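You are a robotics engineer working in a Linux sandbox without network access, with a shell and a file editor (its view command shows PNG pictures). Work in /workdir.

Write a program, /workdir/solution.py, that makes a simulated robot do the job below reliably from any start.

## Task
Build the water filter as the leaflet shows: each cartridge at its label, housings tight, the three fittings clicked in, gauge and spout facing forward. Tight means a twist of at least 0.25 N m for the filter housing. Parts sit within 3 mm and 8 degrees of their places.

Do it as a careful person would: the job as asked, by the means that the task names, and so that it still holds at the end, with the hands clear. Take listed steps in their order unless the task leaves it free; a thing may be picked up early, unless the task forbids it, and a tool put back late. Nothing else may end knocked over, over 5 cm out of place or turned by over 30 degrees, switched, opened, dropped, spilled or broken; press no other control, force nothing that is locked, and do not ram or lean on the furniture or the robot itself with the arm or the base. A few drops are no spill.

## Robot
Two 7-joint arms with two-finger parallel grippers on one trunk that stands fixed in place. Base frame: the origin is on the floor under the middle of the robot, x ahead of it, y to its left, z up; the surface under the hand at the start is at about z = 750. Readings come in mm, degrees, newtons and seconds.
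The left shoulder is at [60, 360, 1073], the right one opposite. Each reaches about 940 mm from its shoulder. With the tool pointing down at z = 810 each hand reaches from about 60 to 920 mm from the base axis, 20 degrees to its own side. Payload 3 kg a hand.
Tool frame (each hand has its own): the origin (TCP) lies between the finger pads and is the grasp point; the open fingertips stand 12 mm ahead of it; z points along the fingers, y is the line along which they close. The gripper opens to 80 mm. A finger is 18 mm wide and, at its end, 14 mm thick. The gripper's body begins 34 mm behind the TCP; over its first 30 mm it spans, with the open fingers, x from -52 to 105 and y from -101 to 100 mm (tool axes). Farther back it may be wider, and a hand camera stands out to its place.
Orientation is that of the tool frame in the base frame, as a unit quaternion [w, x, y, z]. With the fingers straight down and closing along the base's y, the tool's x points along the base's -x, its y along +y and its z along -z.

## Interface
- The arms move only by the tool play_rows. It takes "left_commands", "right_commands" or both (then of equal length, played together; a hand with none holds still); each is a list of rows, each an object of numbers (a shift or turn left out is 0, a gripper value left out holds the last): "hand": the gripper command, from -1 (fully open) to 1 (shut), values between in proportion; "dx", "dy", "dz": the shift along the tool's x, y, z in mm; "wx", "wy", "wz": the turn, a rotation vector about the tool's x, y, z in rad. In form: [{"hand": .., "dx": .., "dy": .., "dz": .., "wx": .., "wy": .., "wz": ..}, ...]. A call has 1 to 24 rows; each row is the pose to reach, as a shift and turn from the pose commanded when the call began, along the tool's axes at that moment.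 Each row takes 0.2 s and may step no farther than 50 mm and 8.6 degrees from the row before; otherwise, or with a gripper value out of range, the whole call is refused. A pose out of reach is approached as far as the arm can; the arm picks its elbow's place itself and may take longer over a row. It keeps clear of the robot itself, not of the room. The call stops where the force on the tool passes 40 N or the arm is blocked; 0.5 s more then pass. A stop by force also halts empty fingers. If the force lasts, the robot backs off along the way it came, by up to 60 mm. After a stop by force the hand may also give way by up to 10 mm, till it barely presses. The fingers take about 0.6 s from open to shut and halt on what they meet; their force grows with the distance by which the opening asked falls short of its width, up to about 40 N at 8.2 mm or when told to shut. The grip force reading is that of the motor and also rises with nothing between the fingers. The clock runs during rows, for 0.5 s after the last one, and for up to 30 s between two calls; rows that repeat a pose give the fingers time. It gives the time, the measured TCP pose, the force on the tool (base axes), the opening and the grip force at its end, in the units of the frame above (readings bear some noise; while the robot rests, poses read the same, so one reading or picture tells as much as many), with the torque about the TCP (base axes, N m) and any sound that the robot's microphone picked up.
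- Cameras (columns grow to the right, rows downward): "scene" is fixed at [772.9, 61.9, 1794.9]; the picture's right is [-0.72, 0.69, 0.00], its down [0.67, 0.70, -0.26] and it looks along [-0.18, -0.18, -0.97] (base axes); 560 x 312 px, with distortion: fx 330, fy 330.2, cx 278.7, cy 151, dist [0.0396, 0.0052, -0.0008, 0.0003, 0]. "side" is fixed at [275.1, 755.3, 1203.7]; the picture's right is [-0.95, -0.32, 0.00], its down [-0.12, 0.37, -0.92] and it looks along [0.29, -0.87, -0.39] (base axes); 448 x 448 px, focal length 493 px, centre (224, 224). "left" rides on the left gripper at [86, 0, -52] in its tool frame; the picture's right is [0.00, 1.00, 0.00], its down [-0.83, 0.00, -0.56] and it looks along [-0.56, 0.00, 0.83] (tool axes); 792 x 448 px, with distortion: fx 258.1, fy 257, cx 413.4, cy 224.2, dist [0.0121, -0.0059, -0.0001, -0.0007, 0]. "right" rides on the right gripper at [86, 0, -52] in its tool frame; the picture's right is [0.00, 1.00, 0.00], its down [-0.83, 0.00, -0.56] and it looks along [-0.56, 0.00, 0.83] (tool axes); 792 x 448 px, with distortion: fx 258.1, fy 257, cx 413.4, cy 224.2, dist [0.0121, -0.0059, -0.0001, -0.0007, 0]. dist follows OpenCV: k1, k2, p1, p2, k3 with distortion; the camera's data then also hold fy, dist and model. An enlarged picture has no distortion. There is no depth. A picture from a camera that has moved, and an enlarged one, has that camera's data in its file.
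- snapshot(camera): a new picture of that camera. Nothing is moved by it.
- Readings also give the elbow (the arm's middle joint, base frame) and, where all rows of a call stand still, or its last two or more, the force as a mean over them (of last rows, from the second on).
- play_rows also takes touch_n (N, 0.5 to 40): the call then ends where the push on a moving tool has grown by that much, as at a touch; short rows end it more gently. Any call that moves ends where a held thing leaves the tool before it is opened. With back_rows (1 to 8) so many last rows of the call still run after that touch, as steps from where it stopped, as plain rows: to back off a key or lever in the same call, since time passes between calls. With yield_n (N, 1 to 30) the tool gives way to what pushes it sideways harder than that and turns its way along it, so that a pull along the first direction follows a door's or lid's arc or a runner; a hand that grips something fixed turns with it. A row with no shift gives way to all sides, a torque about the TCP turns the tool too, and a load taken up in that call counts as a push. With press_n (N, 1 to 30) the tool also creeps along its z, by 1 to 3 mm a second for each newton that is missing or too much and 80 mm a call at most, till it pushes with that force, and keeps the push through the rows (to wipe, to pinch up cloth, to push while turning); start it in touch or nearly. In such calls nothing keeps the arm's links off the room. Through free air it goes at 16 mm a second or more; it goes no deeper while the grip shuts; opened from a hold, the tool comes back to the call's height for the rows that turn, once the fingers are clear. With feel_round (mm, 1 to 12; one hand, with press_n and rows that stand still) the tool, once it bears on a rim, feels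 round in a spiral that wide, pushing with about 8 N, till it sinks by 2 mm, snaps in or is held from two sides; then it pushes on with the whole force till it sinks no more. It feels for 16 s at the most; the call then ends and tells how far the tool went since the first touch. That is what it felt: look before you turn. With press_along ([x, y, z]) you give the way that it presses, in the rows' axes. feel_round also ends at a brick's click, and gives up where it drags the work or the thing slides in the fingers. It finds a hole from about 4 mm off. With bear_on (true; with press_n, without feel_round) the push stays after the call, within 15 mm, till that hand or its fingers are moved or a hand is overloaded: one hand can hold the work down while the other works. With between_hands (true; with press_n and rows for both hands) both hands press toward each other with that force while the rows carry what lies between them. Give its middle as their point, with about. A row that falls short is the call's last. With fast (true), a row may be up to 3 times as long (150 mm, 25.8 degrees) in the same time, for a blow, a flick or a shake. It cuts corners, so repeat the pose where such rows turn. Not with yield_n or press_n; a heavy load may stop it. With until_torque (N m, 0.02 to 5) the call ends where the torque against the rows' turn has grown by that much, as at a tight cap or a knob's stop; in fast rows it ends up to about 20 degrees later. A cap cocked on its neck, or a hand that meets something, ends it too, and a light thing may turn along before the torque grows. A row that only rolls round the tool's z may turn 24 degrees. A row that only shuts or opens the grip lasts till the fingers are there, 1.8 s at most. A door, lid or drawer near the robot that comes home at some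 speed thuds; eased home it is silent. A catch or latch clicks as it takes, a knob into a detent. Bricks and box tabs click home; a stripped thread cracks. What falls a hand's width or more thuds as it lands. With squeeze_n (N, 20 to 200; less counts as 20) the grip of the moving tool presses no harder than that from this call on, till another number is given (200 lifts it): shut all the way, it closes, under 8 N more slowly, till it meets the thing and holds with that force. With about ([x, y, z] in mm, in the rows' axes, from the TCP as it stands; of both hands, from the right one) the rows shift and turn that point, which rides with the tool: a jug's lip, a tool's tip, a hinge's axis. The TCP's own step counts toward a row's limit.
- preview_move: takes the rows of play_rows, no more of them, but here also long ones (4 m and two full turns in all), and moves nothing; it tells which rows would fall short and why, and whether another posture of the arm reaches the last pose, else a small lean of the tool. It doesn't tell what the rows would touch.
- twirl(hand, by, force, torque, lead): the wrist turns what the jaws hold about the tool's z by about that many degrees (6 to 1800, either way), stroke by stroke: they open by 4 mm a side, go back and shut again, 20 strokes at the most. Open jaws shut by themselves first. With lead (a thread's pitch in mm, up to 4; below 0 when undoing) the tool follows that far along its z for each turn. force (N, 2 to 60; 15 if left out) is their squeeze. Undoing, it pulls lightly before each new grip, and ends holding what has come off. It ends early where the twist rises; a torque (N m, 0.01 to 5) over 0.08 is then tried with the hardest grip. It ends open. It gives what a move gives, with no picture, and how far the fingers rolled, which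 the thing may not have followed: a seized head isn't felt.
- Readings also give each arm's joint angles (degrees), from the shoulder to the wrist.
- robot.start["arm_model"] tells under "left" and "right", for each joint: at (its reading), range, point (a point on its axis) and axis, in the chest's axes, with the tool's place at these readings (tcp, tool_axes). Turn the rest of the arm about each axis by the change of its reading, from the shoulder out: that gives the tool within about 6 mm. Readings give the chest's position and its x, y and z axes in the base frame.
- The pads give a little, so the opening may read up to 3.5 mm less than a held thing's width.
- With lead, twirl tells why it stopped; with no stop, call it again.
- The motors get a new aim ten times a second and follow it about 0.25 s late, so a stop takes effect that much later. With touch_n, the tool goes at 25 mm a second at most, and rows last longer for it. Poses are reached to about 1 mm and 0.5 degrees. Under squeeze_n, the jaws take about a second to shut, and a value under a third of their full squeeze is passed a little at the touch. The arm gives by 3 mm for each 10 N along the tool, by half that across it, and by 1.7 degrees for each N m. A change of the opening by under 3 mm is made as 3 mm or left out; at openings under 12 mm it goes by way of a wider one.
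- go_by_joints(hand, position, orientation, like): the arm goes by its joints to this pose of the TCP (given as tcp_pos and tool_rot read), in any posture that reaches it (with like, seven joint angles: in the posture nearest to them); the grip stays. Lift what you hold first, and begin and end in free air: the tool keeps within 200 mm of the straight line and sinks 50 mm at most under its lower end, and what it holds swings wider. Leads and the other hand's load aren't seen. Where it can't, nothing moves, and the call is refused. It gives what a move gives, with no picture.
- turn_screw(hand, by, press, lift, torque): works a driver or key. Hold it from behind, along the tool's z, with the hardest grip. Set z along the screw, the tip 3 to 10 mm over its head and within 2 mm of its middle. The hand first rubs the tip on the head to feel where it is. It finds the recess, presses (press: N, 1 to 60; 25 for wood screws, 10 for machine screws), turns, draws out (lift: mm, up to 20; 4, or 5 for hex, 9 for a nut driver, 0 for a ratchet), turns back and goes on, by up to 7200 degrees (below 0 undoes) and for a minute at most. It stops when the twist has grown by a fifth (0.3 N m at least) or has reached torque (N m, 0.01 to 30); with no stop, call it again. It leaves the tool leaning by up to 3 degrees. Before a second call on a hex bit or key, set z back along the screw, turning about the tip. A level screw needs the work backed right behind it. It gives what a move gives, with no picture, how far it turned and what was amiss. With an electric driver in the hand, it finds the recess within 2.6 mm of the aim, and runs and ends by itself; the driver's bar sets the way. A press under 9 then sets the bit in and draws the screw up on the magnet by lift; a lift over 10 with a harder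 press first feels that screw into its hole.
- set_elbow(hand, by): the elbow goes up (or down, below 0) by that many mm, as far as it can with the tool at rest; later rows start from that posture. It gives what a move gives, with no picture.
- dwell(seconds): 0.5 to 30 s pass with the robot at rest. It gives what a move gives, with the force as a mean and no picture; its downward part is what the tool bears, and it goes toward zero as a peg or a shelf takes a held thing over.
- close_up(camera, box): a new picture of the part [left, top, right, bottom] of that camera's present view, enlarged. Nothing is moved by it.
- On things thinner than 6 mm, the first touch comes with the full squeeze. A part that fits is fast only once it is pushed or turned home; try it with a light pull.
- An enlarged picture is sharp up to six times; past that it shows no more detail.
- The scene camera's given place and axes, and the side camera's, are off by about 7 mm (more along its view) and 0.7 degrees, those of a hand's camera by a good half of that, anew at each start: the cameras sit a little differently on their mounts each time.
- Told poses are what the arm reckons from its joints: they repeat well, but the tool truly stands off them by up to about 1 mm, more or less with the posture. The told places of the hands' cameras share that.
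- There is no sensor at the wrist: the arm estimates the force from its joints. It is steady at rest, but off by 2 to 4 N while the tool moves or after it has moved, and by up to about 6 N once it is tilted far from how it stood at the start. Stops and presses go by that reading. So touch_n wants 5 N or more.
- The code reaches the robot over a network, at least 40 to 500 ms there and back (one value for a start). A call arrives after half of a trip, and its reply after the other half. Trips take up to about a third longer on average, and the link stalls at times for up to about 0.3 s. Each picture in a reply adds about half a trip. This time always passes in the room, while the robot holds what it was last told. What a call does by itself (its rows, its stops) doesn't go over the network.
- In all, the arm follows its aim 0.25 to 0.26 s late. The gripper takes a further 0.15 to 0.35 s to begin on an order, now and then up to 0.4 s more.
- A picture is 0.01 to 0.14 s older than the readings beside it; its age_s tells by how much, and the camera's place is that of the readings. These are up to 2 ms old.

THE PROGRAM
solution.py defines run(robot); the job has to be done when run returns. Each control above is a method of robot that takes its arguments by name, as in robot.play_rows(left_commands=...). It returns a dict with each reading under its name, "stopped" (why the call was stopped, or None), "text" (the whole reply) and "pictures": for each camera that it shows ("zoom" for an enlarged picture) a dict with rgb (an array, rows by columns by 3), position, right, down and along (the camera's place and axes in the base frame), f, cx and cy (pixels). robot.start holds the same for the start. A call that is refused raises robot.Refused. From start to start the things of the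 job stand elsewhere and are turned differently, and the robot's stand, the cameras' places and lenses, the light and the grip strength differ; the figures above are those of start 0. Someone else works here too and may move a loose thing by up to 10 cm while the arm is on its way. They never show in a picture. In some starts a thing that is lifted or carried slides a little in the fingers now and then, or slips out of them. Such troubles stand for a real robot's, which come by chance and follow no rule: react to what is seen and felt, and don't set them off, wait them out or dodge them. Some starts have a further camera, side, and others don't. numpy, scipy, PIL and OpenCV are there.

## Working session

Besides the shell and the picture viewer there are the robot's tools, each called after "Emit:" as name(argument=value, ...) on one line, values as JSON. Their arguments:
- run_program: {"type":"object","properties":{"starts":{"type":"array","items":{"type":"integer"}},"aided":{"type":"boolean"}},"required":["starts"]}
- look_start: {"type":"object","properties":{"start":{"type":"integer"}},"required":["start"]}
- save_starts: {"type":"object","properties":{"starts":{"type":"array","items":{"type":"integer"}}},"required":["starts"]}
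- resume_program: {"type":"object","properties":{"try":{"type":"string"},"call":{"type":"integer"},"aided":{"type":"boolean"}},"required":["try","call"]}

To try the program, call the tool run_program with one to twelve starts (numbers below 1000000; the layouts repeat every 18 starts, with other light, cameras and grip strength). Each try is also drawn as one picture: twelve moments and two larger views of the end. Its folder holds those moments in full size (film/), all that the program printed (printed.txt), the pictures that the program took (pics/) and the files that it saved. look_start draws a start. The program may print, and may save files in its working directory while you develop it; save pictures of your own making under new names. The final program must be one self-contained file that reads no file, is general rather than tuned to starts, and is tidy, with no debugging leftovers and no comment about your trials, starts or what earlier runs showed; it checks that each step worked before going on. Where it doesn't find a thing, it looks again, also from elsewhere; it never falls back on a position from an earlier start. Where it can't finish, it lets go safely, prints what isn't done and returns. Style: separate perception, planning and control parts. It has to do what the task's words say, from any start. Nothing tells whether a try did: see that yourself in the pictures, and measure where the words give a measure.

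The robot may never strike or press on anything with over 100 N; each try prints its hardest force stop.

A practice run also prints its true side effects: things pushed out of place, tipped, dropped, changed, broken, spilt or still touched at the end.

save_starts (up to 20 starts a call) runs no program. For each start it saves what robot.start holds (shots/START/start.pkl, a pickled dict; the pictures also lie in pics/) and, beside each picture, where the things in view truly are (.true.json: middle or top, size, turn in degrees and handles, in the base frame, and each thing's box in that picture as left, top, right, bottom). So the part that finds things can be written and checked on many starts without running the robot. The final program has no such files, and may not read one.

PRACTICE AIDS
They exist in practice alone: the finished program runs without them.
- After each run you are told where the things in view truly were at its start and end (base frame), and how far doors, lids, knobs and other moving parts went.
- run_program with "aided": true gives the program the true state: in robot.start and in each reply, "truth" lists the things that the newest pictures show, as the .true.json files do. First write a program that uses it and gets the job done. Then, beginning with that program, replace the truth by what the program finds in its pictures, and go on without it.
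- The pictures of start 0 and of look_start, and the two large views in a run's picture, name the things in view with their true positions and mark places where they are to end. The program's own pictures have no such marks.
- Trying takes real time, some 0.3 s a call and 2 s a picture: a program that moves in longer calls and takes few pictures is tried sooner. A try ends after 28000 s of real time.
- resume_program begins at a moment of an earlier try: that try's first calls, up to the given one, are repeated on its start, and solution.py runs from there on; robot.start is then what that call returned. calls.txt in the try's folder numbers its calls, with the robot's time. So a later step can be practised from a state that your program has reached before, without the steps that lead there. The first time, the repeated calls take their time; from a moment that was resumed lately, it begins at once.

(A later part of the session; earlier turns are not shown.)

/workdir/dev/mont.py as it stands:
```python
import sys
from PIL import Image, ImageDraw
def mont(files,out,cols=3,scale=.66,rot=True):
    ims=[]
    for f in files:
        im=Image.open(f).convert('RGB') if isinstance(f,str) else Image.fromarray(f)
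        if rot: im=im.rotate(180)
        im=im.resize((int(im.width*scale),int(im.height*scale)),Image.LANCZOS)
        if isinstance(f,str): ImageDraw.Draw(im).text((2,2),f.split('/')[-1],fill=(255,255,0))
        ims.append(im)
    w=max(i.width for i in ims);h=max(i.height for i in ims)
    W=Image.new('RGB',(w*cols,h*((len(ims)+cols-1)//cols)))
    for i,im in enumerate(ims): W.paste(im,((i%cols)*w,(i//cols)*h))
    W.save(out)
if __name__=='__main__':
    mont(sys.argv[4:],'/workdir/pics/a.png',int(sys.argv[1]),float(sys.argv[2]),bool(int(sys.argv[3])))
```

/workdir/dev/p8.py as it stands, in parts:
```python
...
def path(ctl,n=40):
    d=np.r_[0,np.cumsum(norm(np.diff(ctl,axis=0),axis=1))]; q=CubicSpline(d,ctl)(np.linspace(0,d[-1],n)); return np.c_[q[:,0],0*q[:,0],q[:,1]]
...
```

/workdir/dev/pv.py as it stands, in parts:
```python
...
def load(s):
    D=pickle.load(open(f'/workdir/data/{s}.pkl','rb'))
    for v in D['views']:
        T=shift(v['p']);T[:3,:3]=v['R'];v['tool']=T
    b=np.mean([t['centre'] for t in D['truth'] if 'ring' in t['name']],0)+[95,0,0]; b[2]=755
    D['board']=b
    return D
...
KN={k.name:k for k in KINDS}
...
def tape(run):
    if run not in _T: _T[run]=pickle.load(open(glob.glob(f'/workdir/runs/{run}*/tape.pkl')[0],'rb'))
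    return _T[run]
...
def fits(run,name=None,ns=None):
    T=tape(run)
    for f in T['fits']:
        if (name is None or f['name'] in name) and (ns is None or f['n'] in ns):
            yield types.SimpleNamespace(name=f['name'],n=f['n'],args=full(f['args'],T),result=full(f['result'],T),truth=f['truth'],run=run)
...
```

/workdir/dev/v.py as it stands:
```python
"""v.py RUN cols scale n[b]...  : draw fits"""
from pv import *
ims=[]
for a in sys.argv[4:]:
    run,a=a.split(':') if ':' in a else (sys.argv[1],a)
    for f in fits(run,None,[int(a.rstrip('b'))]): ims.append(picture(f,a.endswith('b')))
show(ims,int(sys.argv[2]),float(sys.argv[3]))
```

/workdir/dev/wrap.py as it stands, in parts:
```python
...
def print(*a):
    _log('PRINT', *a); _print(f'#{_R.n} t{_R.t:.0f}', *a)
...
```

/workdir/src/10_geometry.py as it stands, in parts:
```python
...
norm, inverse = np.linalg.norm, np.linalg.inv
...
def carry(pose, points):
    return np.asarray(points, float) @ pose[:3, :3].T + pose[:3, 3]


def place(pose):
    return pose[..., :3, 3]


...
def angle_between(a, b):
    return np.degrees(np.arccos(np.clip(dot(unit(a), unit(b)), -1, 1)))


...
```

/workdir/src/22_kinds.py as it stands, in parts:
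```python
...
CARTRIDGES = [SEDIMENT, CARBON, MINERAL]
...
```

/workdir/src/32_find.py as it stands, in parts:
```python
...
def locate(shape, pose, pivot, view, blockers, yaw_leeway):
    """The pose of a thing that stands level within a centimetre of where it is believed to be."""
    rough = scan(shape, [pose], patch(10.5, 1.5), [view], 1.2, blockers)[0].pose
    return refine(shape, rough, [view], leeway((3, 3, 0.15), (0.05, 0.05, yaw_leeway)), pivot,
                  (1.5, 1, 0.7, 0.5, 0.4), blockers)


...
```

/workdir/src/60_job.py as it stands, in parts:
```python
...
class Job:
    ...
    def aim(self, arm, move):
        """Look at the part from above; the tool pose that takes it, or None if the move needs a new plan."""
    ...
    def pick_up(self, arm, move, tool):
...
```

```bash
cd /workdir; cat > dev/sl.sh <<'EOF'
#!/bin/bash
# sl.sh RUN lines [width]
sed -n $2p $(ls -d /workdir/runs/$1*)/log.txt | sed 's/^ *//; s/{.touch_n.: 8}/touch/; s/stopped in row//; s/(left hand): the force//; s/(right hand): the force//; s/{.camera.*//; s/{.press_n.*]}//' | grep -v '^park\|^sight_base\|^locate(\|in_reach\|preview\|= True\|^aim(\|^pick_up(\|^sight_target\|^choose_move\|^= Move\|^look_closely' | cut -c1-${3:-210}
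EOF
chmod +x dev/sl.sh; dev/sl.sh 022_start48 1232,1356; python - <<'EOF'
import pickle
T=pickle.load(open('/workdir/runs/022_start43/tape.pkl','rb'))
for i,(n,k,r) in enumerate(T['tape']):
    if 'feel_round' in k: print(i,r['text'][:420].replace('\n',' | '))
EOF
```

```text
#553 t1150 l 4r dx-0.20 dy-0.06 dz4.74 touch -> [636.9, 271.8, 770.1] F[-0.2, -0.1, 1.6] T[0.35, -0.15, 0.04] w28.1 
#554 t1151 l 1r hand1.00  -> [636.9, 271.8, 770.2] F[-0.4, 0.3, 1.7] T[0.32, -0.17, 0.06] w14.8 
#555 t1153 l 4r dx11.75 dy0.07 dz-10.96 touch -> [636.7, 271.6, 785.6] F[-1.5, 0.4, -0.2] T[0.17, -0.23, 0.19] w14.8 
set_down(left, [724.4 205.9 783.6 z[0.003, 0.0, 1.0] yaw-70.2], Goal(connector y140 open 0))
#556 t1158 l 23r dx120.29 dy-57.11 dz-39.15 wx0.06 wy-0.15 wz1.82  -> [694.9, 220.3, 901.6] F[-0.5, 0.9, 0.3] T[0.03, -0.09, 0.02] w14.8 
#557 t1162 l 13r dx-31.46 dy-5.44 dz36.78 wx-0.08 wy-0.04 wz1.09  -> [730.4, 189.0, 887.0] F[0.7, -2.0, -0.1] T[0.3, -0.05, 0.08] w14.8 
#558 close_up pic103 
look_at_held(connector, [15.9 0.0 26.6 z[-0.707, -0.002, -0.707] yaw179.6])
= [15.1 -0.3 26.0 z[-0.724, 0.001, -0.69] yaw179.8] s0.66
#559 close_up pic104 
= [758.9 65.8 781.7 z[0.004, 0.001, 1.0] yaw-0.1] s0.67
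= [725.0 206.0 783.7 z[0.004, 0.001, 1.0] yaw-70.1]
#560 t1164 l 2r dx18.24 dy0.13 dz-18.19 wx-0.01 wy-0.03  -> [721.1, 212.4, 886.9] F[0.2, 0.5, 1.3] T[0.4, -0.01, 0.08] w14.8 
#561 t1168 l 20r dx57.26 dy0.48 dz54.34 touch -> [721.4, 212.6, 818.5] F[0.5, -0.4, -3.5] T[0.03, -0.12, 0.01] w14.8 STOP  17 
#562 t1169 l 6r dx7.82 dy0.15 dz6.74 touch -> [721.4, 212.7, 818.4] F[-0.7, -0.4, -1.6] T[-0.08, -0.17, -0.05] w14.8 STOP  4  
feel_round()
#563 t1187 l 4r   -> [721.6, 213.9, 817.2] F[-0.8, -0.2, 7.2] T[0.18, -0.14, 0.11] w14.8 
#564 t1188 l 5r dx7.13 dy0.48 dz6.24 wx0.00 touch -> [721.8, 214.3, 815.8] F[-0.6, -1.5, -0.7] T[0.29, -0.2, 0.19] w14.8 STOP  4  
push_down()
#565 t1190 l 2r dx1.46 dy0.05 dz1.37  -> [721.7, 214.1, 815.9] F[1.4, -2.2, 2.7] T[0.26, -0.32, 0.29] w14.8 
#566 t1191 l 2r dx1.46 dy0.05 dz1.37  -> [721.7, 214.2, 815.9] F[-0.3, -1.7, 6.9] T[0.22, -0.28, 0.27] w14.8 
#567 t1192 l 2r dx1.46 dy0.05 dz1.37  -> [721.7, 214.3, 815.9] F[-1.8, -1.5, 10.9] T[0.18, -0.26, 0.25] w14.8 
#568 t1193 l 2r dx1.46 dy0.05 dz1.37  -> [721.7, 214.3, 815.7] F[-2.9, -1.4, 15.0] T[0.17, -0.23, 0.22] w14.8 
#569 t1194 l 2r dx1.46 dy0.05 dz1.37  -> [721.7, 214.3, 815.3] F[-4.1, -1.2, 18.3] T[0.15, -0.22, 0.22] w14.8 
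#570 t1195 l 2r dx1.46 dy0.05 dz1.37  -> [721.8, 214.2, 814.8] F[-5.3, -0.9, 22.0] T[0.11, -0.2, 0.21] w14.8 
#571 t1196 l 2r dx1.46 dy0.05 dz1.37  -> [721.8, 213.9, 811.4] F[-3.4, -1.2, 19.1] T[0.26, -0.14, 0.14] w14.8  heard: snap
#572 t1198 l 1r dx-7.01 dy-0.22 dz-6.56  -> [721.8, 213.7, 811.5] F[3.2, -1.5, 1.2] T[0.38, -0.3, 0.22] w14.8 
let_go(left, Goal(connector y140 open 0))
#573 t1199 l 1r hand0.30  -> [721.8, 213.7, 811.5] F[-0.8, -0.9, 0.2] T[0.35, -0.2, 0.17] w27.7 
#574 t1201 l 3r dx0.25 dy-0.02 dz-34.58 wy0.00  -> [711.6, 238.4, 834.4] F[-0.5, -0.4, 0.0] T[0.15, -0.26, 0.01] w27.7 
STATE 574 t1201 done 14
#575 t1206 l 20r dx-15.89 dy-223.61 dz-331.57 wx-0.51 wy0.69 wz-1.15  -> [429.8, 379.8, 1080.7] F[1.4, 0.2, -2.2] T[0.01, 0.17, 0.12] w27.7 
carry_out(Move(spout[593.7, -170.5, 813.7] z[-0.0, -0.01, 1.0] yaw0 s0.70 right cost2.7 slant0 w9.5 pick[616.5 -170.9 859.8 z[0.004, 0.012, -1.0] yaw-179.6] drop[721.0 -74.3 889.0 z[-0.004, -0.001, -1.0] yaw179
#578 t1209 r 8r dx-187.93 dy208.20 dz140.15 wx-0.01 wz-0.01  -> [615.7, -169.0, 937.9] F[0.5, 2.3, 2.4] T[-0.27, -0.09, 0.13] w63.8 
#579 t1210 r 1r hand0.35  -> [615.7, -169.4, 937.8] F[0.6, 1.8, 2.0] T[-0.2, -0.07, 0.09] w25.8 
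#580 close_up pic105 
= spout[592.9, -171.0, 815.0] z[0.0, -0.0, 1.0] yaw0 s0.80 | true [593.0, -170.0, 815.0] err [-0.06 -1.03 -0.03]
= [616.0 -171.1 861.0 z[-0.001, 0.002, -1.0] yaw-179.9]
#581 t1212 r 1r dx0.11 dy-0.68 dz0.10 wx0.01 wy0.00 wz0.00  -> [615.8, -170.9, 938.0] F[0.3, 1.1, 1.4] T[-0.15, -0.21, 0.05] w25.8 
#582 t1216 r 19r dx-0.07 dy0.07 dz77.95 touch -> [615.8, -170.1, 859.6] F[-1.0, 1.7, 0.8] T[-0.13, -0.25, 0.04] w25.8 
#583 t1218 r 1r hand1.00  -> [615.9, -170.1, 859.8] F[-1.0, 1.7, 0.9] T[-0.16, -0.23, 0.03] w9.3 
#584 t1220 r 4r dx-0.06 dy0.07 dz-15.86 touch -> [615.6, -170.3, 875.4] F[0.7, 2.1, 0.0] T[-0.31, -0.14, -0.05] w8.7 
set_down(right, [724.7 -74.4 784.0 z[0.004, 0.001, 1.0] yaw-0.1], Goal(spout y-140 open 0))
#585 t1223 r 11r dx-130.25 dy96.58 dz-43.63  -> [745.8, -72.9, 919.9] F[0.1, 0.5, 0.7] T[-0.15, -0.13, -0.06] w8.7 
#586 close_up pic106 
look_at_held(spout, [-4.0 0.0 104.6 z[0.001, 0.002, -1.0] yaw-180.0])
= [-31.9 3.4 101.1 z[0.182, -0.031, -0.983] yaw179.9] s0.73
#587 close_up pic107 
= [757.4 64.4 781.8 z[0.003, 0.001, 1.0] yaw0.1] s0.64
= [723.5 -75.8 784.0 z[0.003, 0.001, 1.0] yaw0.1]
#588 t1225 r 3r dx35.29 dy-1.61 dz-0.44 wx0.03 wy0.18 wz0.00  -> [710.6, -75.1, 920.8] F[0.1, 1.3, 1.4] T[-0.22, -0.19, 0.09] w8.7 
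#589 t1227 r 11r dx-6.67 dy1.26 dz35.12 touch -> [711.3, -75.2, 895.4] F[1.0, 1.9, 1.3] T[-0.2, -0.08, -0.01] w8.7 STOP  7 
#590 t1229 r 6r dx-1.36 dy0.68 dz10.78 touch -> [711.2, -74.6, 895.4] F[0.8, 1.1, 1.7] T[-0.17, -0.12, 0.06] w8.7 STOP  4 
feel_round()
#591 t1246 r 4r   -> [711.7, -73.7, 892.7] F[0.5, 3.0, 8.3] T[-0.27, -0.17, -0.04] w8.9 
#592 t1248 r 5r dx-2.12 dy0.87 dz8.62 wz-0.01 touch -> [712.3, -73.1, 892.9] F[0.7, 1.2, 2.3] T[-0.17, -0.12, -0.03] w8.9 STOP  4 
#593 t1250 r 6r dx-17.78 dy-2.84 dz-31.13 wz0.01  -> [734.8, -75.7, 919.5] F[0.1, 1.2, 1.0] T[-0.23, -0.18, -0.06] w8.9 
#594 close_up pic108 
look_at_held(spout, [-31.9 3.4 101.1 z[0.182, -0.031, -0.983] yaw179.9])
= [-38.6 2.0 99.3 z[0.237, -0.018, -0.971] yaw179.2] s0.66
#595 close_up pic109 
= [757.5 64.4 781.7 z[0.003, 0.001, 1.0] yaw-0.0] s0.70
= [723.4 -75.8 784.0 z[0.003, 0.001, 1.0] yaw-0.0]
#596 t1252 r 2r dx25.29 dy0.74 dz5.00 wx-0.02 wy0.06 wz0.01  -> [709.1, -75.0, 919.4] F[0.6, 1.6, 0.7] T[-0.2, -0.14, 0.12] w8.9 
#597 t1255 r 10r dx-8.48 dy0.86 dz33.72 touch -> [709.5, -75.1, 892.0] F[1.3, 1.0, 1.8] T[-0.07, -0.02, 0.01] w8.9 STOP  10 (right hand): the forc
#598 t1257 r 5r dx-1.81 dy0.77 dz6.92 touch -> [709.8, -74.7, 891.8] F[1.2, 0.9, 1.6] T[-0.16, -0.12, -0.04] w8.9 STOP  5 
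push_down()
#599 t1258 r 2r dx-0.49 dy0.03 dz1.94  -> [709.5, -75.1, 891.8] F[1.1, 1.2, 4.3] T[-0.14, 0.01, -0.05] w8.9 
#600 t1259 r 2r dx-0.49 dy0.03 dz1.94  -> [709.9, -75.1, 891.7] F[1.8, 0.8, 7.8] T[-0.17, -0.04, -0.04] w8.9 
#601 t1260 r 2r dx-0.49 dy0.03 dz1.94  -> [710.0, -75.1, 891.6] F[2.4, 1.1, 10.7] T[-0.17, 0.08, -0.05] w8.9 
#602 t1261 r 2r dx-0.49 dy0.03 dz1.94  -> [710.5, -74.0, 891.1] F[2.5, 0.8, 14.6] T[-0.24, 0.03, -0.01] w8.9 
#603 t1262 r 2r dx-0.49 dy0.03 dz1.94  -> [710.8, -74.3, 891.0] F[2.3, 1.6, 16.2] T[-0.19, 0.04, -0.06] w8.9 
#604 t1264 r 2r dx-0.49 dy0.03 dz1.94  -> [711.3, -73.8, 891.1] F[3.7, 1.9, 19.9] T[-0.29, 0.14, -0.02] w8.9 
#605 t1265 r 2r dx-0.49 dy0.03 dz1.94  -> [712.0, -73.8, 890.6] F[4.2, 2.1, 22.0] T[-0.26, 0.12, -0.02] w8.9 
#606 t1266 r 2r dx-0.49 dy0.03 dz1.94  -> [711.8, -73.2, 889.0] F[4.3, 4.2, 20.5] T[-0.41, 0.0, 0.01] w9.5 
#607 t1267 r 2r dx-0.49 dy0.03 dz1.94  -> [711.8, -73.7, 885.8] F[3.7, 2.7, 19.9] T[-0.23, 0.0, -0.03] w8.9 
#608 t1268 r 1r dx2.93 dy-0.19 dz-11.64  -> [708.3, -74.7, 886.6] F[1.9, 0.8, 3.0] T[0.05, -0.09, 0.05] w8.9 
#609 t1270 r 6r dx2.28 dy-0.63 dz-7.17 touch -> [708.2, -75.4, 893.1] F[1.0, 2.0, 0.7] T[-0.13, -0.19, 0.04] w8.9 
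#610 t1272 r 6r dx-19.07 dy-0.09 dz-32.52 wy-0.00  -> [734.7, -76.3, 920.3] F[-0.9, 2.4, -0.5] T[-0.23, -0.4, 0.01] w8.9 
#611 close_up pic110 
look_at_held(spout, [-38.6 2.0 99.3 z[0.237, -0.018, -0.971] yaw179.2])
= [-63.1 0.4 92.2 z[0.385, -0.006, -0.923] yaw179.4] s0.55
#612 close_up pic111 
= [757.3 64.4 781.7 z[0.003, 0.001, 1.0] yaw-0.3] s0.65
= [722.4 -75.6 784.0 z[0.003, 0.001, 1.0] yaw-0.3]
#613 t1274 r 3r dx33.59 dy1.36 dz8.96 wx-0.01 wy0.15 wz-0.00  -> [700.0, -73.5, 920.0] F[0.2, 1.8, 0.4] T[-0.24, -0.21, 0.11] w8.9 
#614 t1277 r 10r dx-12.19 dy0.11 dz28.92 touch -> [700.2, -73.8, 888.0] F[0.7, 2.4, 0.0] T[-0.24, -0.06, 0.08] w8.9 
push_down()
#615 t1278 r 2r dx-0.78 dy0.01 dz1.84  -> [700.3, -73.6, 885.7] F[1.1, 1.8, 0.1] T[-0.22, 0.05, 0.03] w8.9 
#616 t1280 r 2r dx-0.78 dy0.01 dz1.84  -> [700.6, -73.7, 884.2] F[1.5, 2.4, 0.1] T[-0.33, 0.1, 0.1] w8.9 
#617 t1281 r 2r dx-0.78 dy0.01 dz1.84  -> [700.2, -73.4, 881.7] F[0.1, 1.6, 0.9] T[-0.19, -0.11, 0.11] w8.9 
#618 t1282 r 2r dx-0.78 dy0.01 dz1.84  -> [700.4, -73.5, 880.7] F[0.9, 1.6, 0.8] T[-0.14, -0.07, 0.11] w8.9 
#619 t1283 r 2r dx-0.78 dy0.01 dz1.84  -> [700.6, -73.6, 877.7] F[0.8, 2.7, 0.9] T[-0.28, -0.14, 0.12] w8.9 
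#620 t1284 r 2r dx-0.78 dy0.01 dz1.84  -> [700.7, -73.6, 876.6] F[0.8, 3.2, 0.4] T[-0.36, -0.16, 0.18] w8.9 
#621 t1285 r 2r dx-0.78 dy0.01 dz1.84  -> [700.3, -73.5, 873.8] F[1.5, 1.6, 0.8] T[-0.25, -0.11, 0.18] w8.9 
#622 t1287 r 2r dx-0.78 dy0.01 dz1.84  -> [700.4, -73.3, 872.8] F[1.3, 2.1, 1.3] T[-0.31, -0.12, 0.24] w8.9 
#623 t1288 r 2r dx-0.78 dy0.01 dz1.84  -> [700.5, -73.5, 870.3] F[2.2, 2.2, 1.6] T[-0.26, -0.13, 0.09] w8.9 
#624 t1289 r 1r dx0.12 dz-0.28  -> [700.5, -73.5, 870.4] F[2.0, 2.0, 1.6] T[-0.24, -0.15, 0.09] w8.9 
#625 t1291 r 6r dx3.03 dy-0.05 dz-7.25 touch -> [700.8, -73.6, 878.6] F[0.5, 1.6, 1.1] T[-0.38, -0.17, -0.03] w8.9 
PRINT Setback: the spout does not go into its place.
make_safe()
put_back(right)
199 t: 384.0 | left_tcp_pos: [652.7, 15.3, 875.3] | left_tool_rot: [0.031, 0.427, 0.904, -0.006] | left_ft_force: [5.2, -2.9, 7.5] | left_mean force: [1.0, -0.03, 7.25] | left_ft_torque: [0.03, -0.17, 0.0] | left_grip_width: 44.9 | left_grasp_force: 32.7 | left_joint angles: [27.0, 35.5, 3.5, 98.3, -2.3, 42.7, -19.1] | left_elbow: [281.0, 241.8, 1282.0] | right_tcp_pos: [428.8, -379.2, 1080.1] | right_tool_rot: [0.001, 0.003, 1.0, -0.002] | rig
530 t: 1041.2 | left_tcp_pos: [677.4, 170.3, 842.6] | left_tool_rot: [0.195, 0.679, 0.68, -0.198] | left_ft_force: [1.3, 1.7, -1.5] | left_mean force: [0.99, 1.22, 5.58] | left_ft_torque: [-0.26, 0.09, 0.15] | left_grip_width: 15.2 | left_grasp_force: 33.0 | left_joint angles: [45.0, 42.3, -39.1, 104.7, 72.8, 60.0, -125.5] | left_elbow: [280.7, 213.0, 1264.2] | right_tcp_pos: [427.8, -378.8, 1079.5] | right_tool_rot: [-0.001, 0.004, 1.0, 0.00
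591 t: 1163.1 | left_tcp_pos: [619.0, 163.8, 817.4] | left_tool_rot: [0.332, 0.53, 0.748, -0.222] | left_ft_force: [2.6, 2.6, -0.7] | left_mean force: [1.22, 2.22, 5.74] | left_ft_torque: [-0.19, 0.09, -0.21] | left_grip_width: 15.0 | left_grasp_force: 32.9 | left_joint angles: [49.8, 36.5, -38.3, 122.9, 105.2, 54.4, -138.0] | left_elbow: [254.0, 210.0, 1288.0] | right_tcp_pos: [427.7, -378.8, 1079.5] | right_tool_rot: [-0.001, 0.004, 1.0, 0.
600 t: 1193.4 | left_tcp_pos: [618.5, 167.7, 816.7] | left_tool_rot: [0.336, 0.503, 0.763, -0.229] | left_ft_force: [3.9, 0.6, 4.4] | left_mean force: [2.17, 1.07, 6.11] | left_ft_torque: [-0.21, -0.1, -0.06] | left_grip_width: 14.7 | left_grasp_force: 32.5 | left_joint angles: [46.7, 35.1, -35.2, 123.4, 106.0, 52.8, -136.9] | left_elbow: [256.9, 220.1, 1292.9] | right_tcp_pos: [427.6, -378.9, 1079.5] | right_tool_rot: [-0.001, 0.004, 1.0, 0.
609 t: 1214.1 | left_tcp_pos: [620.8, 164.0, 817.4] | left_tool_rot: [0.292, 0.526, 0.772, -0.205] | left_ft_force: [1.2, 0.5, 0.6] | left_mean force: [0.63, 1.74, 5.95] | left_ft_torque: [-0.05, 0.1, -0.03] | left_grip_width: 14.7 | left_grasp_force: 33.6 | left_joint angles: [47.5, 34.8, -34.4, 121.7, 98.6, 47.8, -131.4] | left_elbow: [254.0, 216.9, 1294.1] | right_tcp_pos: [427.7, -378.9, 1079.5] | right_tool_rot: [-0.001, 0.004, 1.0, 0.00
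650 t: 1320.9 | left_tcp_pos: [615.7, 158.7, 817.3] | left_tool_rot: [0.388, 0.239, 0.885, -0.096] | left_ft_force: [3.1, 0.4, -1.8] | left_mean force: [2.25, 0.45, 5.96] | left_ft_torque: [0.11, -0.09, -0.07] | left_grip_width: 14.7 | left_grasp_force: 33.1 | left_joint angles: [29.3, 29.5, -8.0, 120.5, 155.4, 18.6, -159.4] | left_elbow: [263.0, 259.0, 1307.9] | right_tcp_pos: [430.4, -379.6, 1078.8] | right_tool_rot: [-0.001, 0.001, 1.0, -0
659 t: 1343.5 | left_tcp_pos: [615.1, 159.1, 817.0] | left_tool_rot: [0.386, 0.233, 0.887, -0.102] | left_ft_force: [3.7, 2.4, -1.9] | left_mean force: [3.9, 0.89, 6.36] | left_ft_torque: [-0.04, -0.04, -0.25] | left_grip_width: 14.7 | left_grasp_force: 33.0 | left_joint angles: [30.5, 29.5, -9.2, 120.8, 153.9, 19.0, -156.6] | left_elbow: [262.0, 256.0, 1308.0] | right_tcp_pos: [430.4, -379.6, 1078.8] | right_tool_rot: [-0.001, 0.001, 1.0, -0
668 t: 1365.9 | left_tcp_pos: [616.2, 158.8, 817.2] | left_tool_rot: [0.359, 0.24, 0.896, -0.1] | left_ft_force: [2.4, -0.1, -0.9] | left_mean force: [3.4, -0.61, 5.94] | left_ft_torque: [0.28, -0.03, 0.06] | left_grip_width: 14.7 | left_grasp_force: 33.6 | left_joint angles: [31.0, 30.2, -8.8, 119.1, 147.5, 15.2, -150.0] | left_elbow: [263.1, 253.0, 1305.1] | right_tcp_pos: [430.3, -379.6, 1078.8] | right_tool_rot: [-0.001, 0.001, 1.0, -0.00
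708 t: 1467.3 | left_tcp_pos: [619.9, 162.9, 817.7] | left_tool_rot: [0.321, 0.534, 0.75, -0.222] | left_ft_force: [1.8, 1.1, 0.1] | left_mean force: [2.07, -0.83, 6.13] | left_ft_torque: [-0.04, 0.07, -0.24] | left_grip_width: 14.7 | left_grasp_force: 33.1 | left_joint angles: [-7.0, 32.0, 22.9, 121.7, 84.7, 26.9, -138.8] | left_elbow: [294.0, 356.0, 1301.0] | right_tcp_pos: [429.1, -380.3, 1079.6] | right_tool_rot: [-0.001, 0.001, 1.0, -0.0
717 t: 1488.0 | left_tcp_pos: [619.8, 163.2, 817.5] | left_tool_rot: [0.329, 0.523, 0.756, -0.219] | left_ft_force: [3.8, -0.5, -1.0] | left_mean force: [1.64, 1.48, 6.58] | left_ft_torque: [0.17, 0.24, -0.2] | left_grip_width: 14.7 | left_grasp_force: 32.7 | left_joint angles: [-7.5, 32.0, 23.6, 121.9, 87.9, 25.9, -140.6] | left_elbow: [294.1, 357.0, 1301.1] | right_tcp_pos: [429.1, -380.2, 1079.6] | right_tool_rot: [-0.001, 0.001, 1.0, -0.0
725 t: 1517.5 | left_tcp_pos: [619.9, 166.6, 816.9] | left_tool_rot: [0.328, 0.503, 0.766, -0.229] | left_ft_force: [3.2, 0.9, 7.3] | left_mean force: [1.89, 1.14, 6.04] | left_ft_torque: [-0.24, -0.02, -0.24] | left_grip_width: 14.7 | left_grasp_force: 33.2 | left_joint angles: [-8.5, 32.2, 24.0, 122.0, 88.3, 26.6, -138.9] | left_elbow: [294.9, 360.9, 1299.9] | right_tcp_pos: [428.9, -380.3, 1079.6] | right_tool_rot: [-0.001, 0.001, 1.0, -0.
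```

```bash
cd /workdir/dev; python v.py 022_start48 3 0.62 580 586b 586 594 611 587; python - <<'EOF'
from pv import *
for f in fits('022_start48',None,[580,586,594,611]):
    print(f.n,[ {k:t[k] for k in t if k in('centre','tilt','size','yaw','turn')} for t in f.truth if 'spout' in t['name']])
EOF
```

```text
580 [{'centre': [593.0, -170.0, 815.0], 'size': [17.0, 70.0, 120.0], 'yaw': -90.0, 'tilt': 1}]
586 [{'centre': [721.0, -74.0, 864.0], 'size': [17.0, 70.0, 120.0], 'yaw': -90.0, 'tilt': 2}]
594 [{'centre': [700.0, -80.0, 871.0], 'size': [17.0, 70.0, 120.0], 'yaw': -87.0, 'tilt': 10}]
611 [{'centre': [697.0, -83.0, 880.0], 'size': [17.0, 70.0, 120.0], 'yaw': -83.0, 'tilt': 16}]
```

View /workdir/pics/a.png

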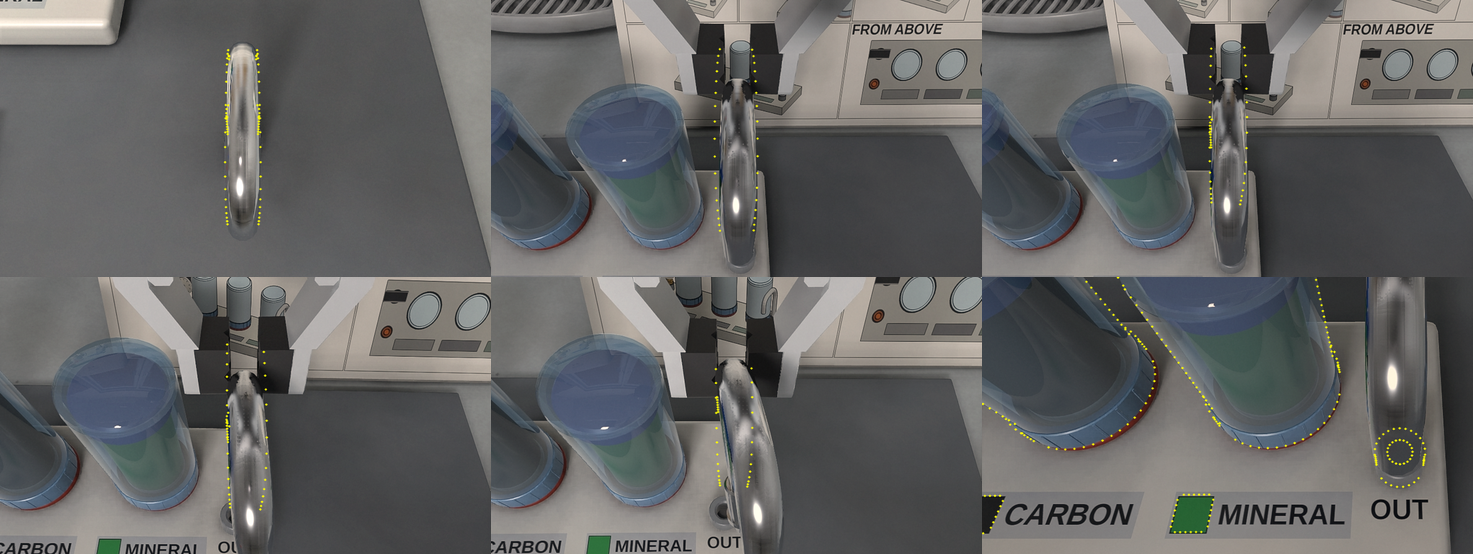

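```bash
cd /workdir/dev; cat > h2.py <<'EOF'
from pv import *
import collections
R=collections.defaultdict(list)
for d in sorted(glob.glob(f'/workdir/runs/{sys.argv[1]}_*')):
    run=os.path.basename(d); prev=None; pick=None
    for f in tape(run)['fits']:
        if f['name']!='look_at_held': 
            if f['name']=='look_closely': prev=None; pick=f
            continue
        kind=KN[f['args'][0][1]]; hold=f['args'][1]; tool=f['args'][2][2]; res=f['result']
        if prev: continue
        prev=1
        nm={'cap':'end cap'}.get(kind.name,kind.name)
        c=[t for t in f['truth'] if nm in t['name']]
        if not c: continue
        t=min(c,key=lambda t:norm(place(tool)-t['centre']))
        pm=carry(pick['result'][2],kind.middle)
        c0=[t for t in pick['truth'] if nm in t['name']]
        if not c0: continue
        t0=min(c0,key=lambda t:norm(pm-t['centre']))
        R0=pick['result'][2][:3,:3]@hold[:3,:3].T
        e0=R0.T@(t0['centre']-pm)
        d_=carry(inverse(tool),t['centre'])-carry(hold,kind.middle)
        pt=angle_between((tool@hold)[:3,2],Z)
        R[kind.name if kind not in CARTRIDGES else 'cart'].append((run[-2:],f['n'],d_,e0,t['tilt']-pt,-R0[2],-tool[2,:3]))
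for k,v in R.items():
    d=np.array([x[2]-x[3] for x in v]); m=np.median(d,0)
    print(k,len(v),'moved med',m,'mad',np.median(abs(d-m),0))
    for x in v:
        if norm((x[2]-x[3]-m)[[0,2]])>2 or abs(x[4])>2.6: print('   ',x[0],x[1],'moved',(x[2]-x[3]-m).round(1),f'tilt {x[4]:.0f}','pickerr',x[3].round(1),'g0',x[5].round(1),'g1',x[6].round(1))
EOF
python h2.py 022; grep -l "left the tool" ../runs/*/log.txt; grep -B6 "left the tool" ../runs/022*/log.txt | cut -c1-260 | sed 's/.*log.txt.//'
```

```text
ring 36 moved med [-0.57  0.42 -1.15] mad [1.09 1.   0.74]
    36 94 moved [ 2.4 -1.5 -1.3] tilt 2 pickerr [-1.3  0.3  0.1] g0 [-0.  0.  1.] g1 [-0.  0.  1.]
    38 48 moved [ 1.6 -2.7 -1.7] tilt 5 pickerr [-0.9  0.9  0.1] g0 [-0. -0.  1.] g1 [ 0. -0.  1.]
    38 97 moved [-0.9  1.2 -0.6] tilt 6 pickerr [0.4 1.  0.1] g0 [0. 0. 1.] g1 [0. 0. 1.]
    39 93 moved [-1.6  0.8  1.4] tilt -1 pickerr [ 1.1 -0.3  0.1] g0 [-0. -0.  1.] g1 [-0.  0.  1.]
    40 47 moved [ 1.4 -0.1 -1.3] tilt 5 pickerr [-0.2 -0.6  0.2] g0 [0. 0. 1.] g1 [-0.  0.  1.]
    40 72 moved [ 4.6 -0.7  0.7] tilt 5 pickerr [ 0.  -0.7  0.2] g0 [0.2 0.  1. ] g1 [0.2 0.  1. ]
    40 97 moved [-2.6  0.9  0.9] tilt 2 pickerr [2.1 0.6 0.1] g0 [0. 0. 1.] g1 [0. 0. 1.]
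    41 47 moved [ 2.3 -1.6  0.2] tilt 3 pickerr [-0.8 -0.1  0.1] g0 [-0. -0.  1.] g1 [ 0. -0.  1.]
    42 46 moved [ 21.7 -83.5  58.1] tilt 43 pickerr [-1.1 -1.4  0.1] g0 [-0. -0.  1.] g1 [-0. -0.  1.]
    42 81 moved [ 2.5 -0.8  0.6] tilt 1 pickerr [-1.2 -1.5  0.2] g0 [-0. -0.  1.] g1 [ 0. -0.  1.]
    42 104 moved [-0.5  0.1 -0.3] tilt 3 pickerr [0.5 1.9 0.1] g0 [0. 0. 1.] g1 [-0. -0.  1.]
    43 48 moved [-2.3  0.6 -0.5] tilt 2 pickerr [0.9 0.3 0.1] g0 [-0. -0.  1.] g1 [0. 0. 1.]
    44 71 moved [-2.2  0.5  0.1] tilt 2 pickerr [ 0.5 -0.2  0.1] g0 [-0. -0.  1.] g1 [-0.  0.  1.]
    45 46 moved [-0.5 -1.5 -1. ] tilt 4 pickerr [0.4 0.9 0.1] g0 [-0. -0.  1.] g1 [-0. -0.  1.]
    47 97 moved [ 0.1  0.2 -0.8] tilt 3 pickerr [-0.7  0.4  0.1] g0 [-0.  0.  1.] g1 [-0. -0.  1.]
    48 47 moved [ 1.8 -3.6  0. ] tilt 4 pickerr [-1.   0.8  0.1] g0 [0. 0. 1.] g1 [-0.  0.  1.]
cart 34 moved med [-0.35 -0.1   0.01] mad [0.49 0.6  0.28]
    37 118 moved [ 2.  -0.9 -0.8] tilt -0 pickerr [ 0.4  2.9 -0.1] g0 [0.3 0.  1. ] g1 [0.3 0.  1. ]
    37 154 moved [ 2.  -1.5 -1.7] tilt -0 pickerr [-0.2  2.6  0.4] g0 [ 0.3 -0.   1. ] g1 [ 0.3 -0.   1. ]
    39 153 moved [-2.4  0.5  0.2] tilt -0 pickerr [ 1.2 -0.   0.2] g0 [-0.  0.  1.] g1 [-0. -0.  1.]
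    41 137 moved [ 3.4 -1.2 10.5] tilt -0 pickerr [ 0.9  0.6 -0.2] g0 [0.3 0.  1. ] g1 [0.3 0.  1. ]
cap 33 moved med [-0.6  -0.11 -0.41] mad [0.62 0.65 0.21]
    41 177 moved [2.6 1.5 3.2] tilt -0 pickerr [-0.8 -0.8 -0. ] g0 [ 0. -0.  1.] g1 [-0. -0.  1.]
housing 62 moved med [ 0.52  0.41 -0.28] mad [0.71 0.72 0.42]
    36 334 moved [-1.6  0.4  0.2] tilt -3 pickerr [ 2.3  0.3 -3.4] g0 [ 0.1 -0.   1. ] g1 [0. 0. 1.]
    37 286 moved [-0.7  0.1  6.1] tilt -0 pickerr [ 0.3 -0.4  0.5] g0 [ 0. -0.  1.] g1 [0. 0. 1.]
    44 398 moved [ 2.1  0.5 -0. ] tilt 1 pickerr [-0.8 -1.   0.4] g0 [ 0. -0.  1.] g1 [ 0. -0.  1.]
    45 378 moved [ 2.4 -1.7 -0.3] tilt 1 pickerr [-1.3  1.2  0.6] g0 [-0.  0.  1.] g1 [-0.  0.  1.]
gauge 17 moved med [-0.1   0.36  0.05] mad [0.45 0.8  0.45]
    37 422 moved [-3.2 -0.1  0.2] tilt 1 pickerr [2.8 1.1 0.1] g0 [ 0. -0.  1.] g1 [ 0. -0.  1.]
    37 442 moved [ 1.4 -1.2 -3.1] tilt -0 pickerr [ 0.8 -0.2  1.2] g0 [-0.7 -0.   0.7] g1 [0.7 0.  0.7]
    41 583 moved [ 0.  -0.7  2.3] tilt 12 pickerr [-0.3 -0.2  8.3] g0 [ 0.4 -0.   0.9] g1 [ 0.3 -0.   1. ]
    43 526 moved [-0.   1.5 -1. ] tilt 22 pickerr [-6.2  0.  15.2] g0 [ 0.6 -0.   0.8] g1 [0.3 0.  1. ]
    44 496 moved [-0.   0.  -0.6] tilt 12 pickerr [-2.8  0.4 13.6] g0 [ 0.5 -0.   0.9] g1 [0.3 0.  1. ]
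    45 454 moved [3.4 2.9 1.2] tilt -0 pickerr [-1.6 -1.1 -1.2] g0 [-0.7 -0.   0.7] g1 [0.7 0.  0.7]
    45 489 moved [-0.2  0.4 -0.4] tilt 22 pickerr [-6.8  0.1 17.3] g0 [ 0.6 -0.   0.8] g1 [0.3 0.  1. ]
    47 477 moved [-0.1  0.3  0.1] tilt 6 pickerr [1.5 0.4 1.1] g0 [0.4 0.  0.9] g1 [0.3 0.  1. ]
    48 517 moved [-0.4 -0.1 -0.8] tilt 8 pickerr [-0.8 -0.7  8. ] g0 [ 0.4 -0.   0.9] g1 [ 0.3 -0.   1. ]
connector 32 moved med [-0.16  0.41 -0.18] mad [0.48 1.08 0.31]
    37 508 moved [-0.1  1.7 -3.1] tilt 1 pickerr [ 1.5 -0.3  1.9] g0 [-0.7 -0.   0.7] g1 [ 0.7 -0.   0.7]
    37 544 moved [ 0.2 -0.5 -2.4] tilt 1 pickerr [1.1 0.2 1.5] g0 [-0.7  0.   0.7] g1 [ 0.7 -0.   0.7]
    37 665 moved [ 0.9 -0.2 -3.4] tilt -0 pickerr [0.9 0.5 1.3] g0 [-0.7 -0.   0.7] g1 [ 0.7 -0.   0.7]
    41 609 moved [ 1.6 -0.2 -0.2] tilt 3 pickerr [ 0.  -0.3  0.3] g0 [-0.7 -0.   0.7] g1 [ 0.7 -0.   0.7]
    44 673 moved [ 2.5 -2.  -0.3] tilt -0 pickerr [-0.6  1.4 -0.3] g0 [-0.7  0.   0.7] g1 [0.7 0.  0.7]
spout 1 moved med [ 1.17 -1.12 11.25] mad [0. 0. 0.]
```

```bash
cd /workdir/dev; for x in "37 510" "38 448" "39 240" "40 316" "40 344" "44 732" "42 114"; do set -- $x; echo "== $x"; n=$(grep -n "#$2 " ../runs/022_start$1/log.txt | head -1 | cut -d: -f1); ./sl.sh 022_start$1 $((n-5)),$((n+1)) 330; done
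```

```text
== 37 510
#509 close_up pic92 
= [657.4 -87.0 781.8 z[-0.001, 0.001, 1.0] yaw-0.0] s0.65
= [623.3 53.2 783.6 z[-0.001, 0.001, 1.0] yaw-40.0]
#510 t1010 l 3r dx20.10 dy-1.35 dz-19.78 wy-0.28  -> [622.5, 55.7, 930.1] F[0.7, 1.3, -0.5] T[-0.11, 0.02, -0.08] w14.7  left hand out of reach, approached as far as the arm can: row 3 (row 3: joint 6 at its end (1 is at the shoulder); short by 12.0 mm and 7.0 degrees)
PRINT Setback: the left arm fell short of its aim.
== 38 448
= housing[795.6, -356.1, 782.6] z[-0.98, -0.18, -0.0] yaw11 s0.62 | true [795.0, -355.0, 783.0] err [ 0.6  -1.13 -0.41]
= [761.7 -362.4 784.4 z[0.757, 0.139, -0.639] yaw10.4]
#447 t1030 r 1r dx1.11 dy-0.39 dz0.89 wy0.01  -> [735.2, -366.3, 869.3] F[3.2, 2.8, -1.0] T[-0.28, 0.12, -0.18] w66.7 
#448 t1034 r 23r dx-48.87 dz73.96 touch -> [736.9, -367.4, 827.4] F[1.8, 3.3, -0.5] T[-0.3, 0.08, -0.27] w66.7  right hand out of reach, approached as far as the arm can: row 10 (row 10: joint 6, 7 at its end (1 is at the shoulder); short by 6.0 mm and 1.0 degrees)
PRINT Setback: the right arm fell short of its aim.
== 39 240
#237 t433 r 19r dx0.27 dy0.23 dz77.41 touch -> [699.3, -149.8, 832.5] F[-0.5, 0.8, 2.7] T[-0.18, 0.02, 0.3] w68.0 
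#238 t435 r 1r hand1.00  -> [699.5, -150.0, 832.7] F[-0.7, 0.5, 2.4] T[-0.16, 0.01, 0.29] w54.2 
#239 t436 r 4r dx0.12 dy-0.16 dz-15.78 touch -> [699.4, -150.4, 848.6] F[0.2, 0.2, -0.2] T[-0.05, 0.0, -0.02] w54.2 
set_down(right, [655.4 151.2 793.9 z[0.002, 0.0, 1.0] yaw50.4], Goal(housing y85 open 0))
#240 t441 r 20r dx-224.34 dy230.20 dz-123.35 wy0.01 wz-0.02  -> [671.5, 153.2, 971.1] F[-1.0, -0.2, 0.2] T[0.0, -0.02, 0.16] w54.2  right hand out of reach, approached as far as the arm can: row 20 (row 20: the arm is stretched; short by 17.0 mm and 0.0 degrees)
PRINT Setback: the right arm fell short of its aim.
== 40 316
#313 t583 r 20r dx12.21 dy-0.18 dz78.22 touch -> [851.8, -201.5, 832.8] F[0.5, -2.2, 0.1] T[0.2, 0.02, -0.04] w68.5 
#314 t584 r 1r hand1.00  -> [851.9, -201.6, 833.1] F[1.1, -1.3, 0.1] T[0.09, 0.15, -0.09] w54.1 
#315 t586 r 4r dx-4.54 dy0.06 dz-15.22 touch -> [852.3, -201.7, 848.8] F[0.7, -0.8, -2.1] T[0.07, 0.03, -0.05] w54.1 
set_down(right, [806.2 16.3 793.5 z[0.002, -0.0, 1.0] yaw50.3], Goal(housing y0 open 0))
#316 t591 r 21r dx71.23 dy212.92 dz-153.60 wx-0.32 wy0.01 wz-1.18  -> [824.2, 5.8, 977.8] F[-0.1, -0.7, -1.9] T[0.07, -0.07, -0.03] w54.1  right hand out of reach, approached as far as the arm can: row 20 (row 20: the arm is stretched; short by 11.0 mm and 3.0 degrees)
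PRINT Setback: the right arm fell short of its aim.
== 40 344
#341 t656 r 19r dx11.09 dy-0.00 dz75.61 touch -> [850.8, -202.3, 833.3] F[0.1, -1.5, 1.0] T[0.09, 0.04, 0.1] w68.2 
#342 t658 r 1r hand1.00  -> [850.7, -202.4, 833.2] F[0.3, -1.4, 1.3] T[0.06, 0.12, 0.09] w54.1 
#343 t660 r 4r dx-3.87 dy0.21 dz-15.36 touch -> [850.6, -202.4, 848.8] F[-0.2, -1.7, -2.3] T[0.06, 0.03, -0.13] w54.1 
set_down(right, [806.2 16.3 793.5 z[0.002, -0.0, 1.0] yaw20.3], Goal(housing y0 open 0))
#344 t664 r 17r dx-156.18 dy188.73 dz-84.19 wx0.09 wy0.01 wz0.33  -> [829.4, 9.3, 971.9] F[-0.3, -1.0, -0.6] T[-0.06, 0.08, -0.11] w54.1  right hand out of reach, approached as far as the arm can: row 17 (row 17: the arm is stretched; short by 15.0 mm and 1.0 degrees)
PRINT Setback: the right arm fell short of its aim.
== 44 732
#729 t1452 l 1r hand1.00  -> [565.6, -103.3, 770.4] F[0.7, 1.3, -0.6] T[-0.16, 0.06, -0.02] w14.9 
#730 t1454 l 5r dx11.79 dy0.03 dz-10.88 touch -> [565.2, -103.1, 786.2] F[0.5, 0.3, -0.3] T[-0.09, 0.16, -0.01] w14.9 
set_down(left, [724.9 205.0 783.5 z[-0.006, 0.004, 1.0] yaw-70.1], Goal(connector y140 open 0))
#731 t1459 l 23r dx47.31 dy-151.33 dz-160.80 wx-0.07 wy0.04 wz1.70  -> [651.3, 47.9, 931.2] F[-0.4, 1.7, -1.6] T[-0.35, -0.1, -0.07] w14.9 
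#732 t1461 l 19r dx-126.53 dy99.94 dz-39.61 wx0.04 wy0.06 wz1.58  -> [675.2, 92.8, 931.4] F[1.1, 1.0, -0.7] T[-0.11, 0.24, -0.15] w14.9  left hand out of reach, approached as far as the arm can: row 6 (row 6: joint 5, 6 at its end (1 is at the shoulder); short by 11.0 mm and 6.0 degrees)
PRINT Setback: the left arm fell short of its aim.
== 42 114
press_ring(left, Goal(ring y0 placed 0))
#110 t286 l 2r dx0.68 dy-26.44 dz-1.08  -> [802.2, 67.5, 844.1] F[-2.0, 1.3, -1.2] T[0.05, -0.2, 0.01] w11.5  left hand out of reach, approached as far as the arm can: row 2 (row 2: the arm is stretched; short by 6.0 mm and 0.0 degrees)
#111 t288 l 1r dx-0.21 dy-5.26 dz-0.09  -> [802.1, 67.6, 843.9] F[-2.2, 1.0, -1.0] T[-0.03, -0.2, 0.01] w11.5  left hand out of reach, approached as far as the arm can: row 1 (row 1: the arm is stretched; short by 5.0 mm and 0.0 degrees)
#112 t289 l 1r dx-0.20 dy-5.39 dz-0.16  -> [802.6, 66.7, 843.8] F[-2.2, 0.9, -0.9] T[0.09, -0.19, -0.06] w11.5  left hand out of reach, approached as far as the arm can: row 1 (row 1: the arm is stretched; short by 5.0 mm and 0.0 degrees)
#113 t291 l 1r hand-0.23  -> [803.2, 67.3, 843.8] F[-2.7, 0.9, -0.3] T[0.1, -0.27, -0.02] w48.5 
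#114 t293 l 13r dx-2.40 dy-6.13 dz48.91 touch -> [801.8, 67.1, 825.3] F[-1.3, -1.0, 0.4] T[0.33, -0.19, 0.01] w48.5  left hand out of reach, approached as far as the arm can: row 5 (row 5: the arm is stretched; short by 6.0 mm and 0.0 degrees)
PRINT Setback: the left arm fell short of its aim.
```

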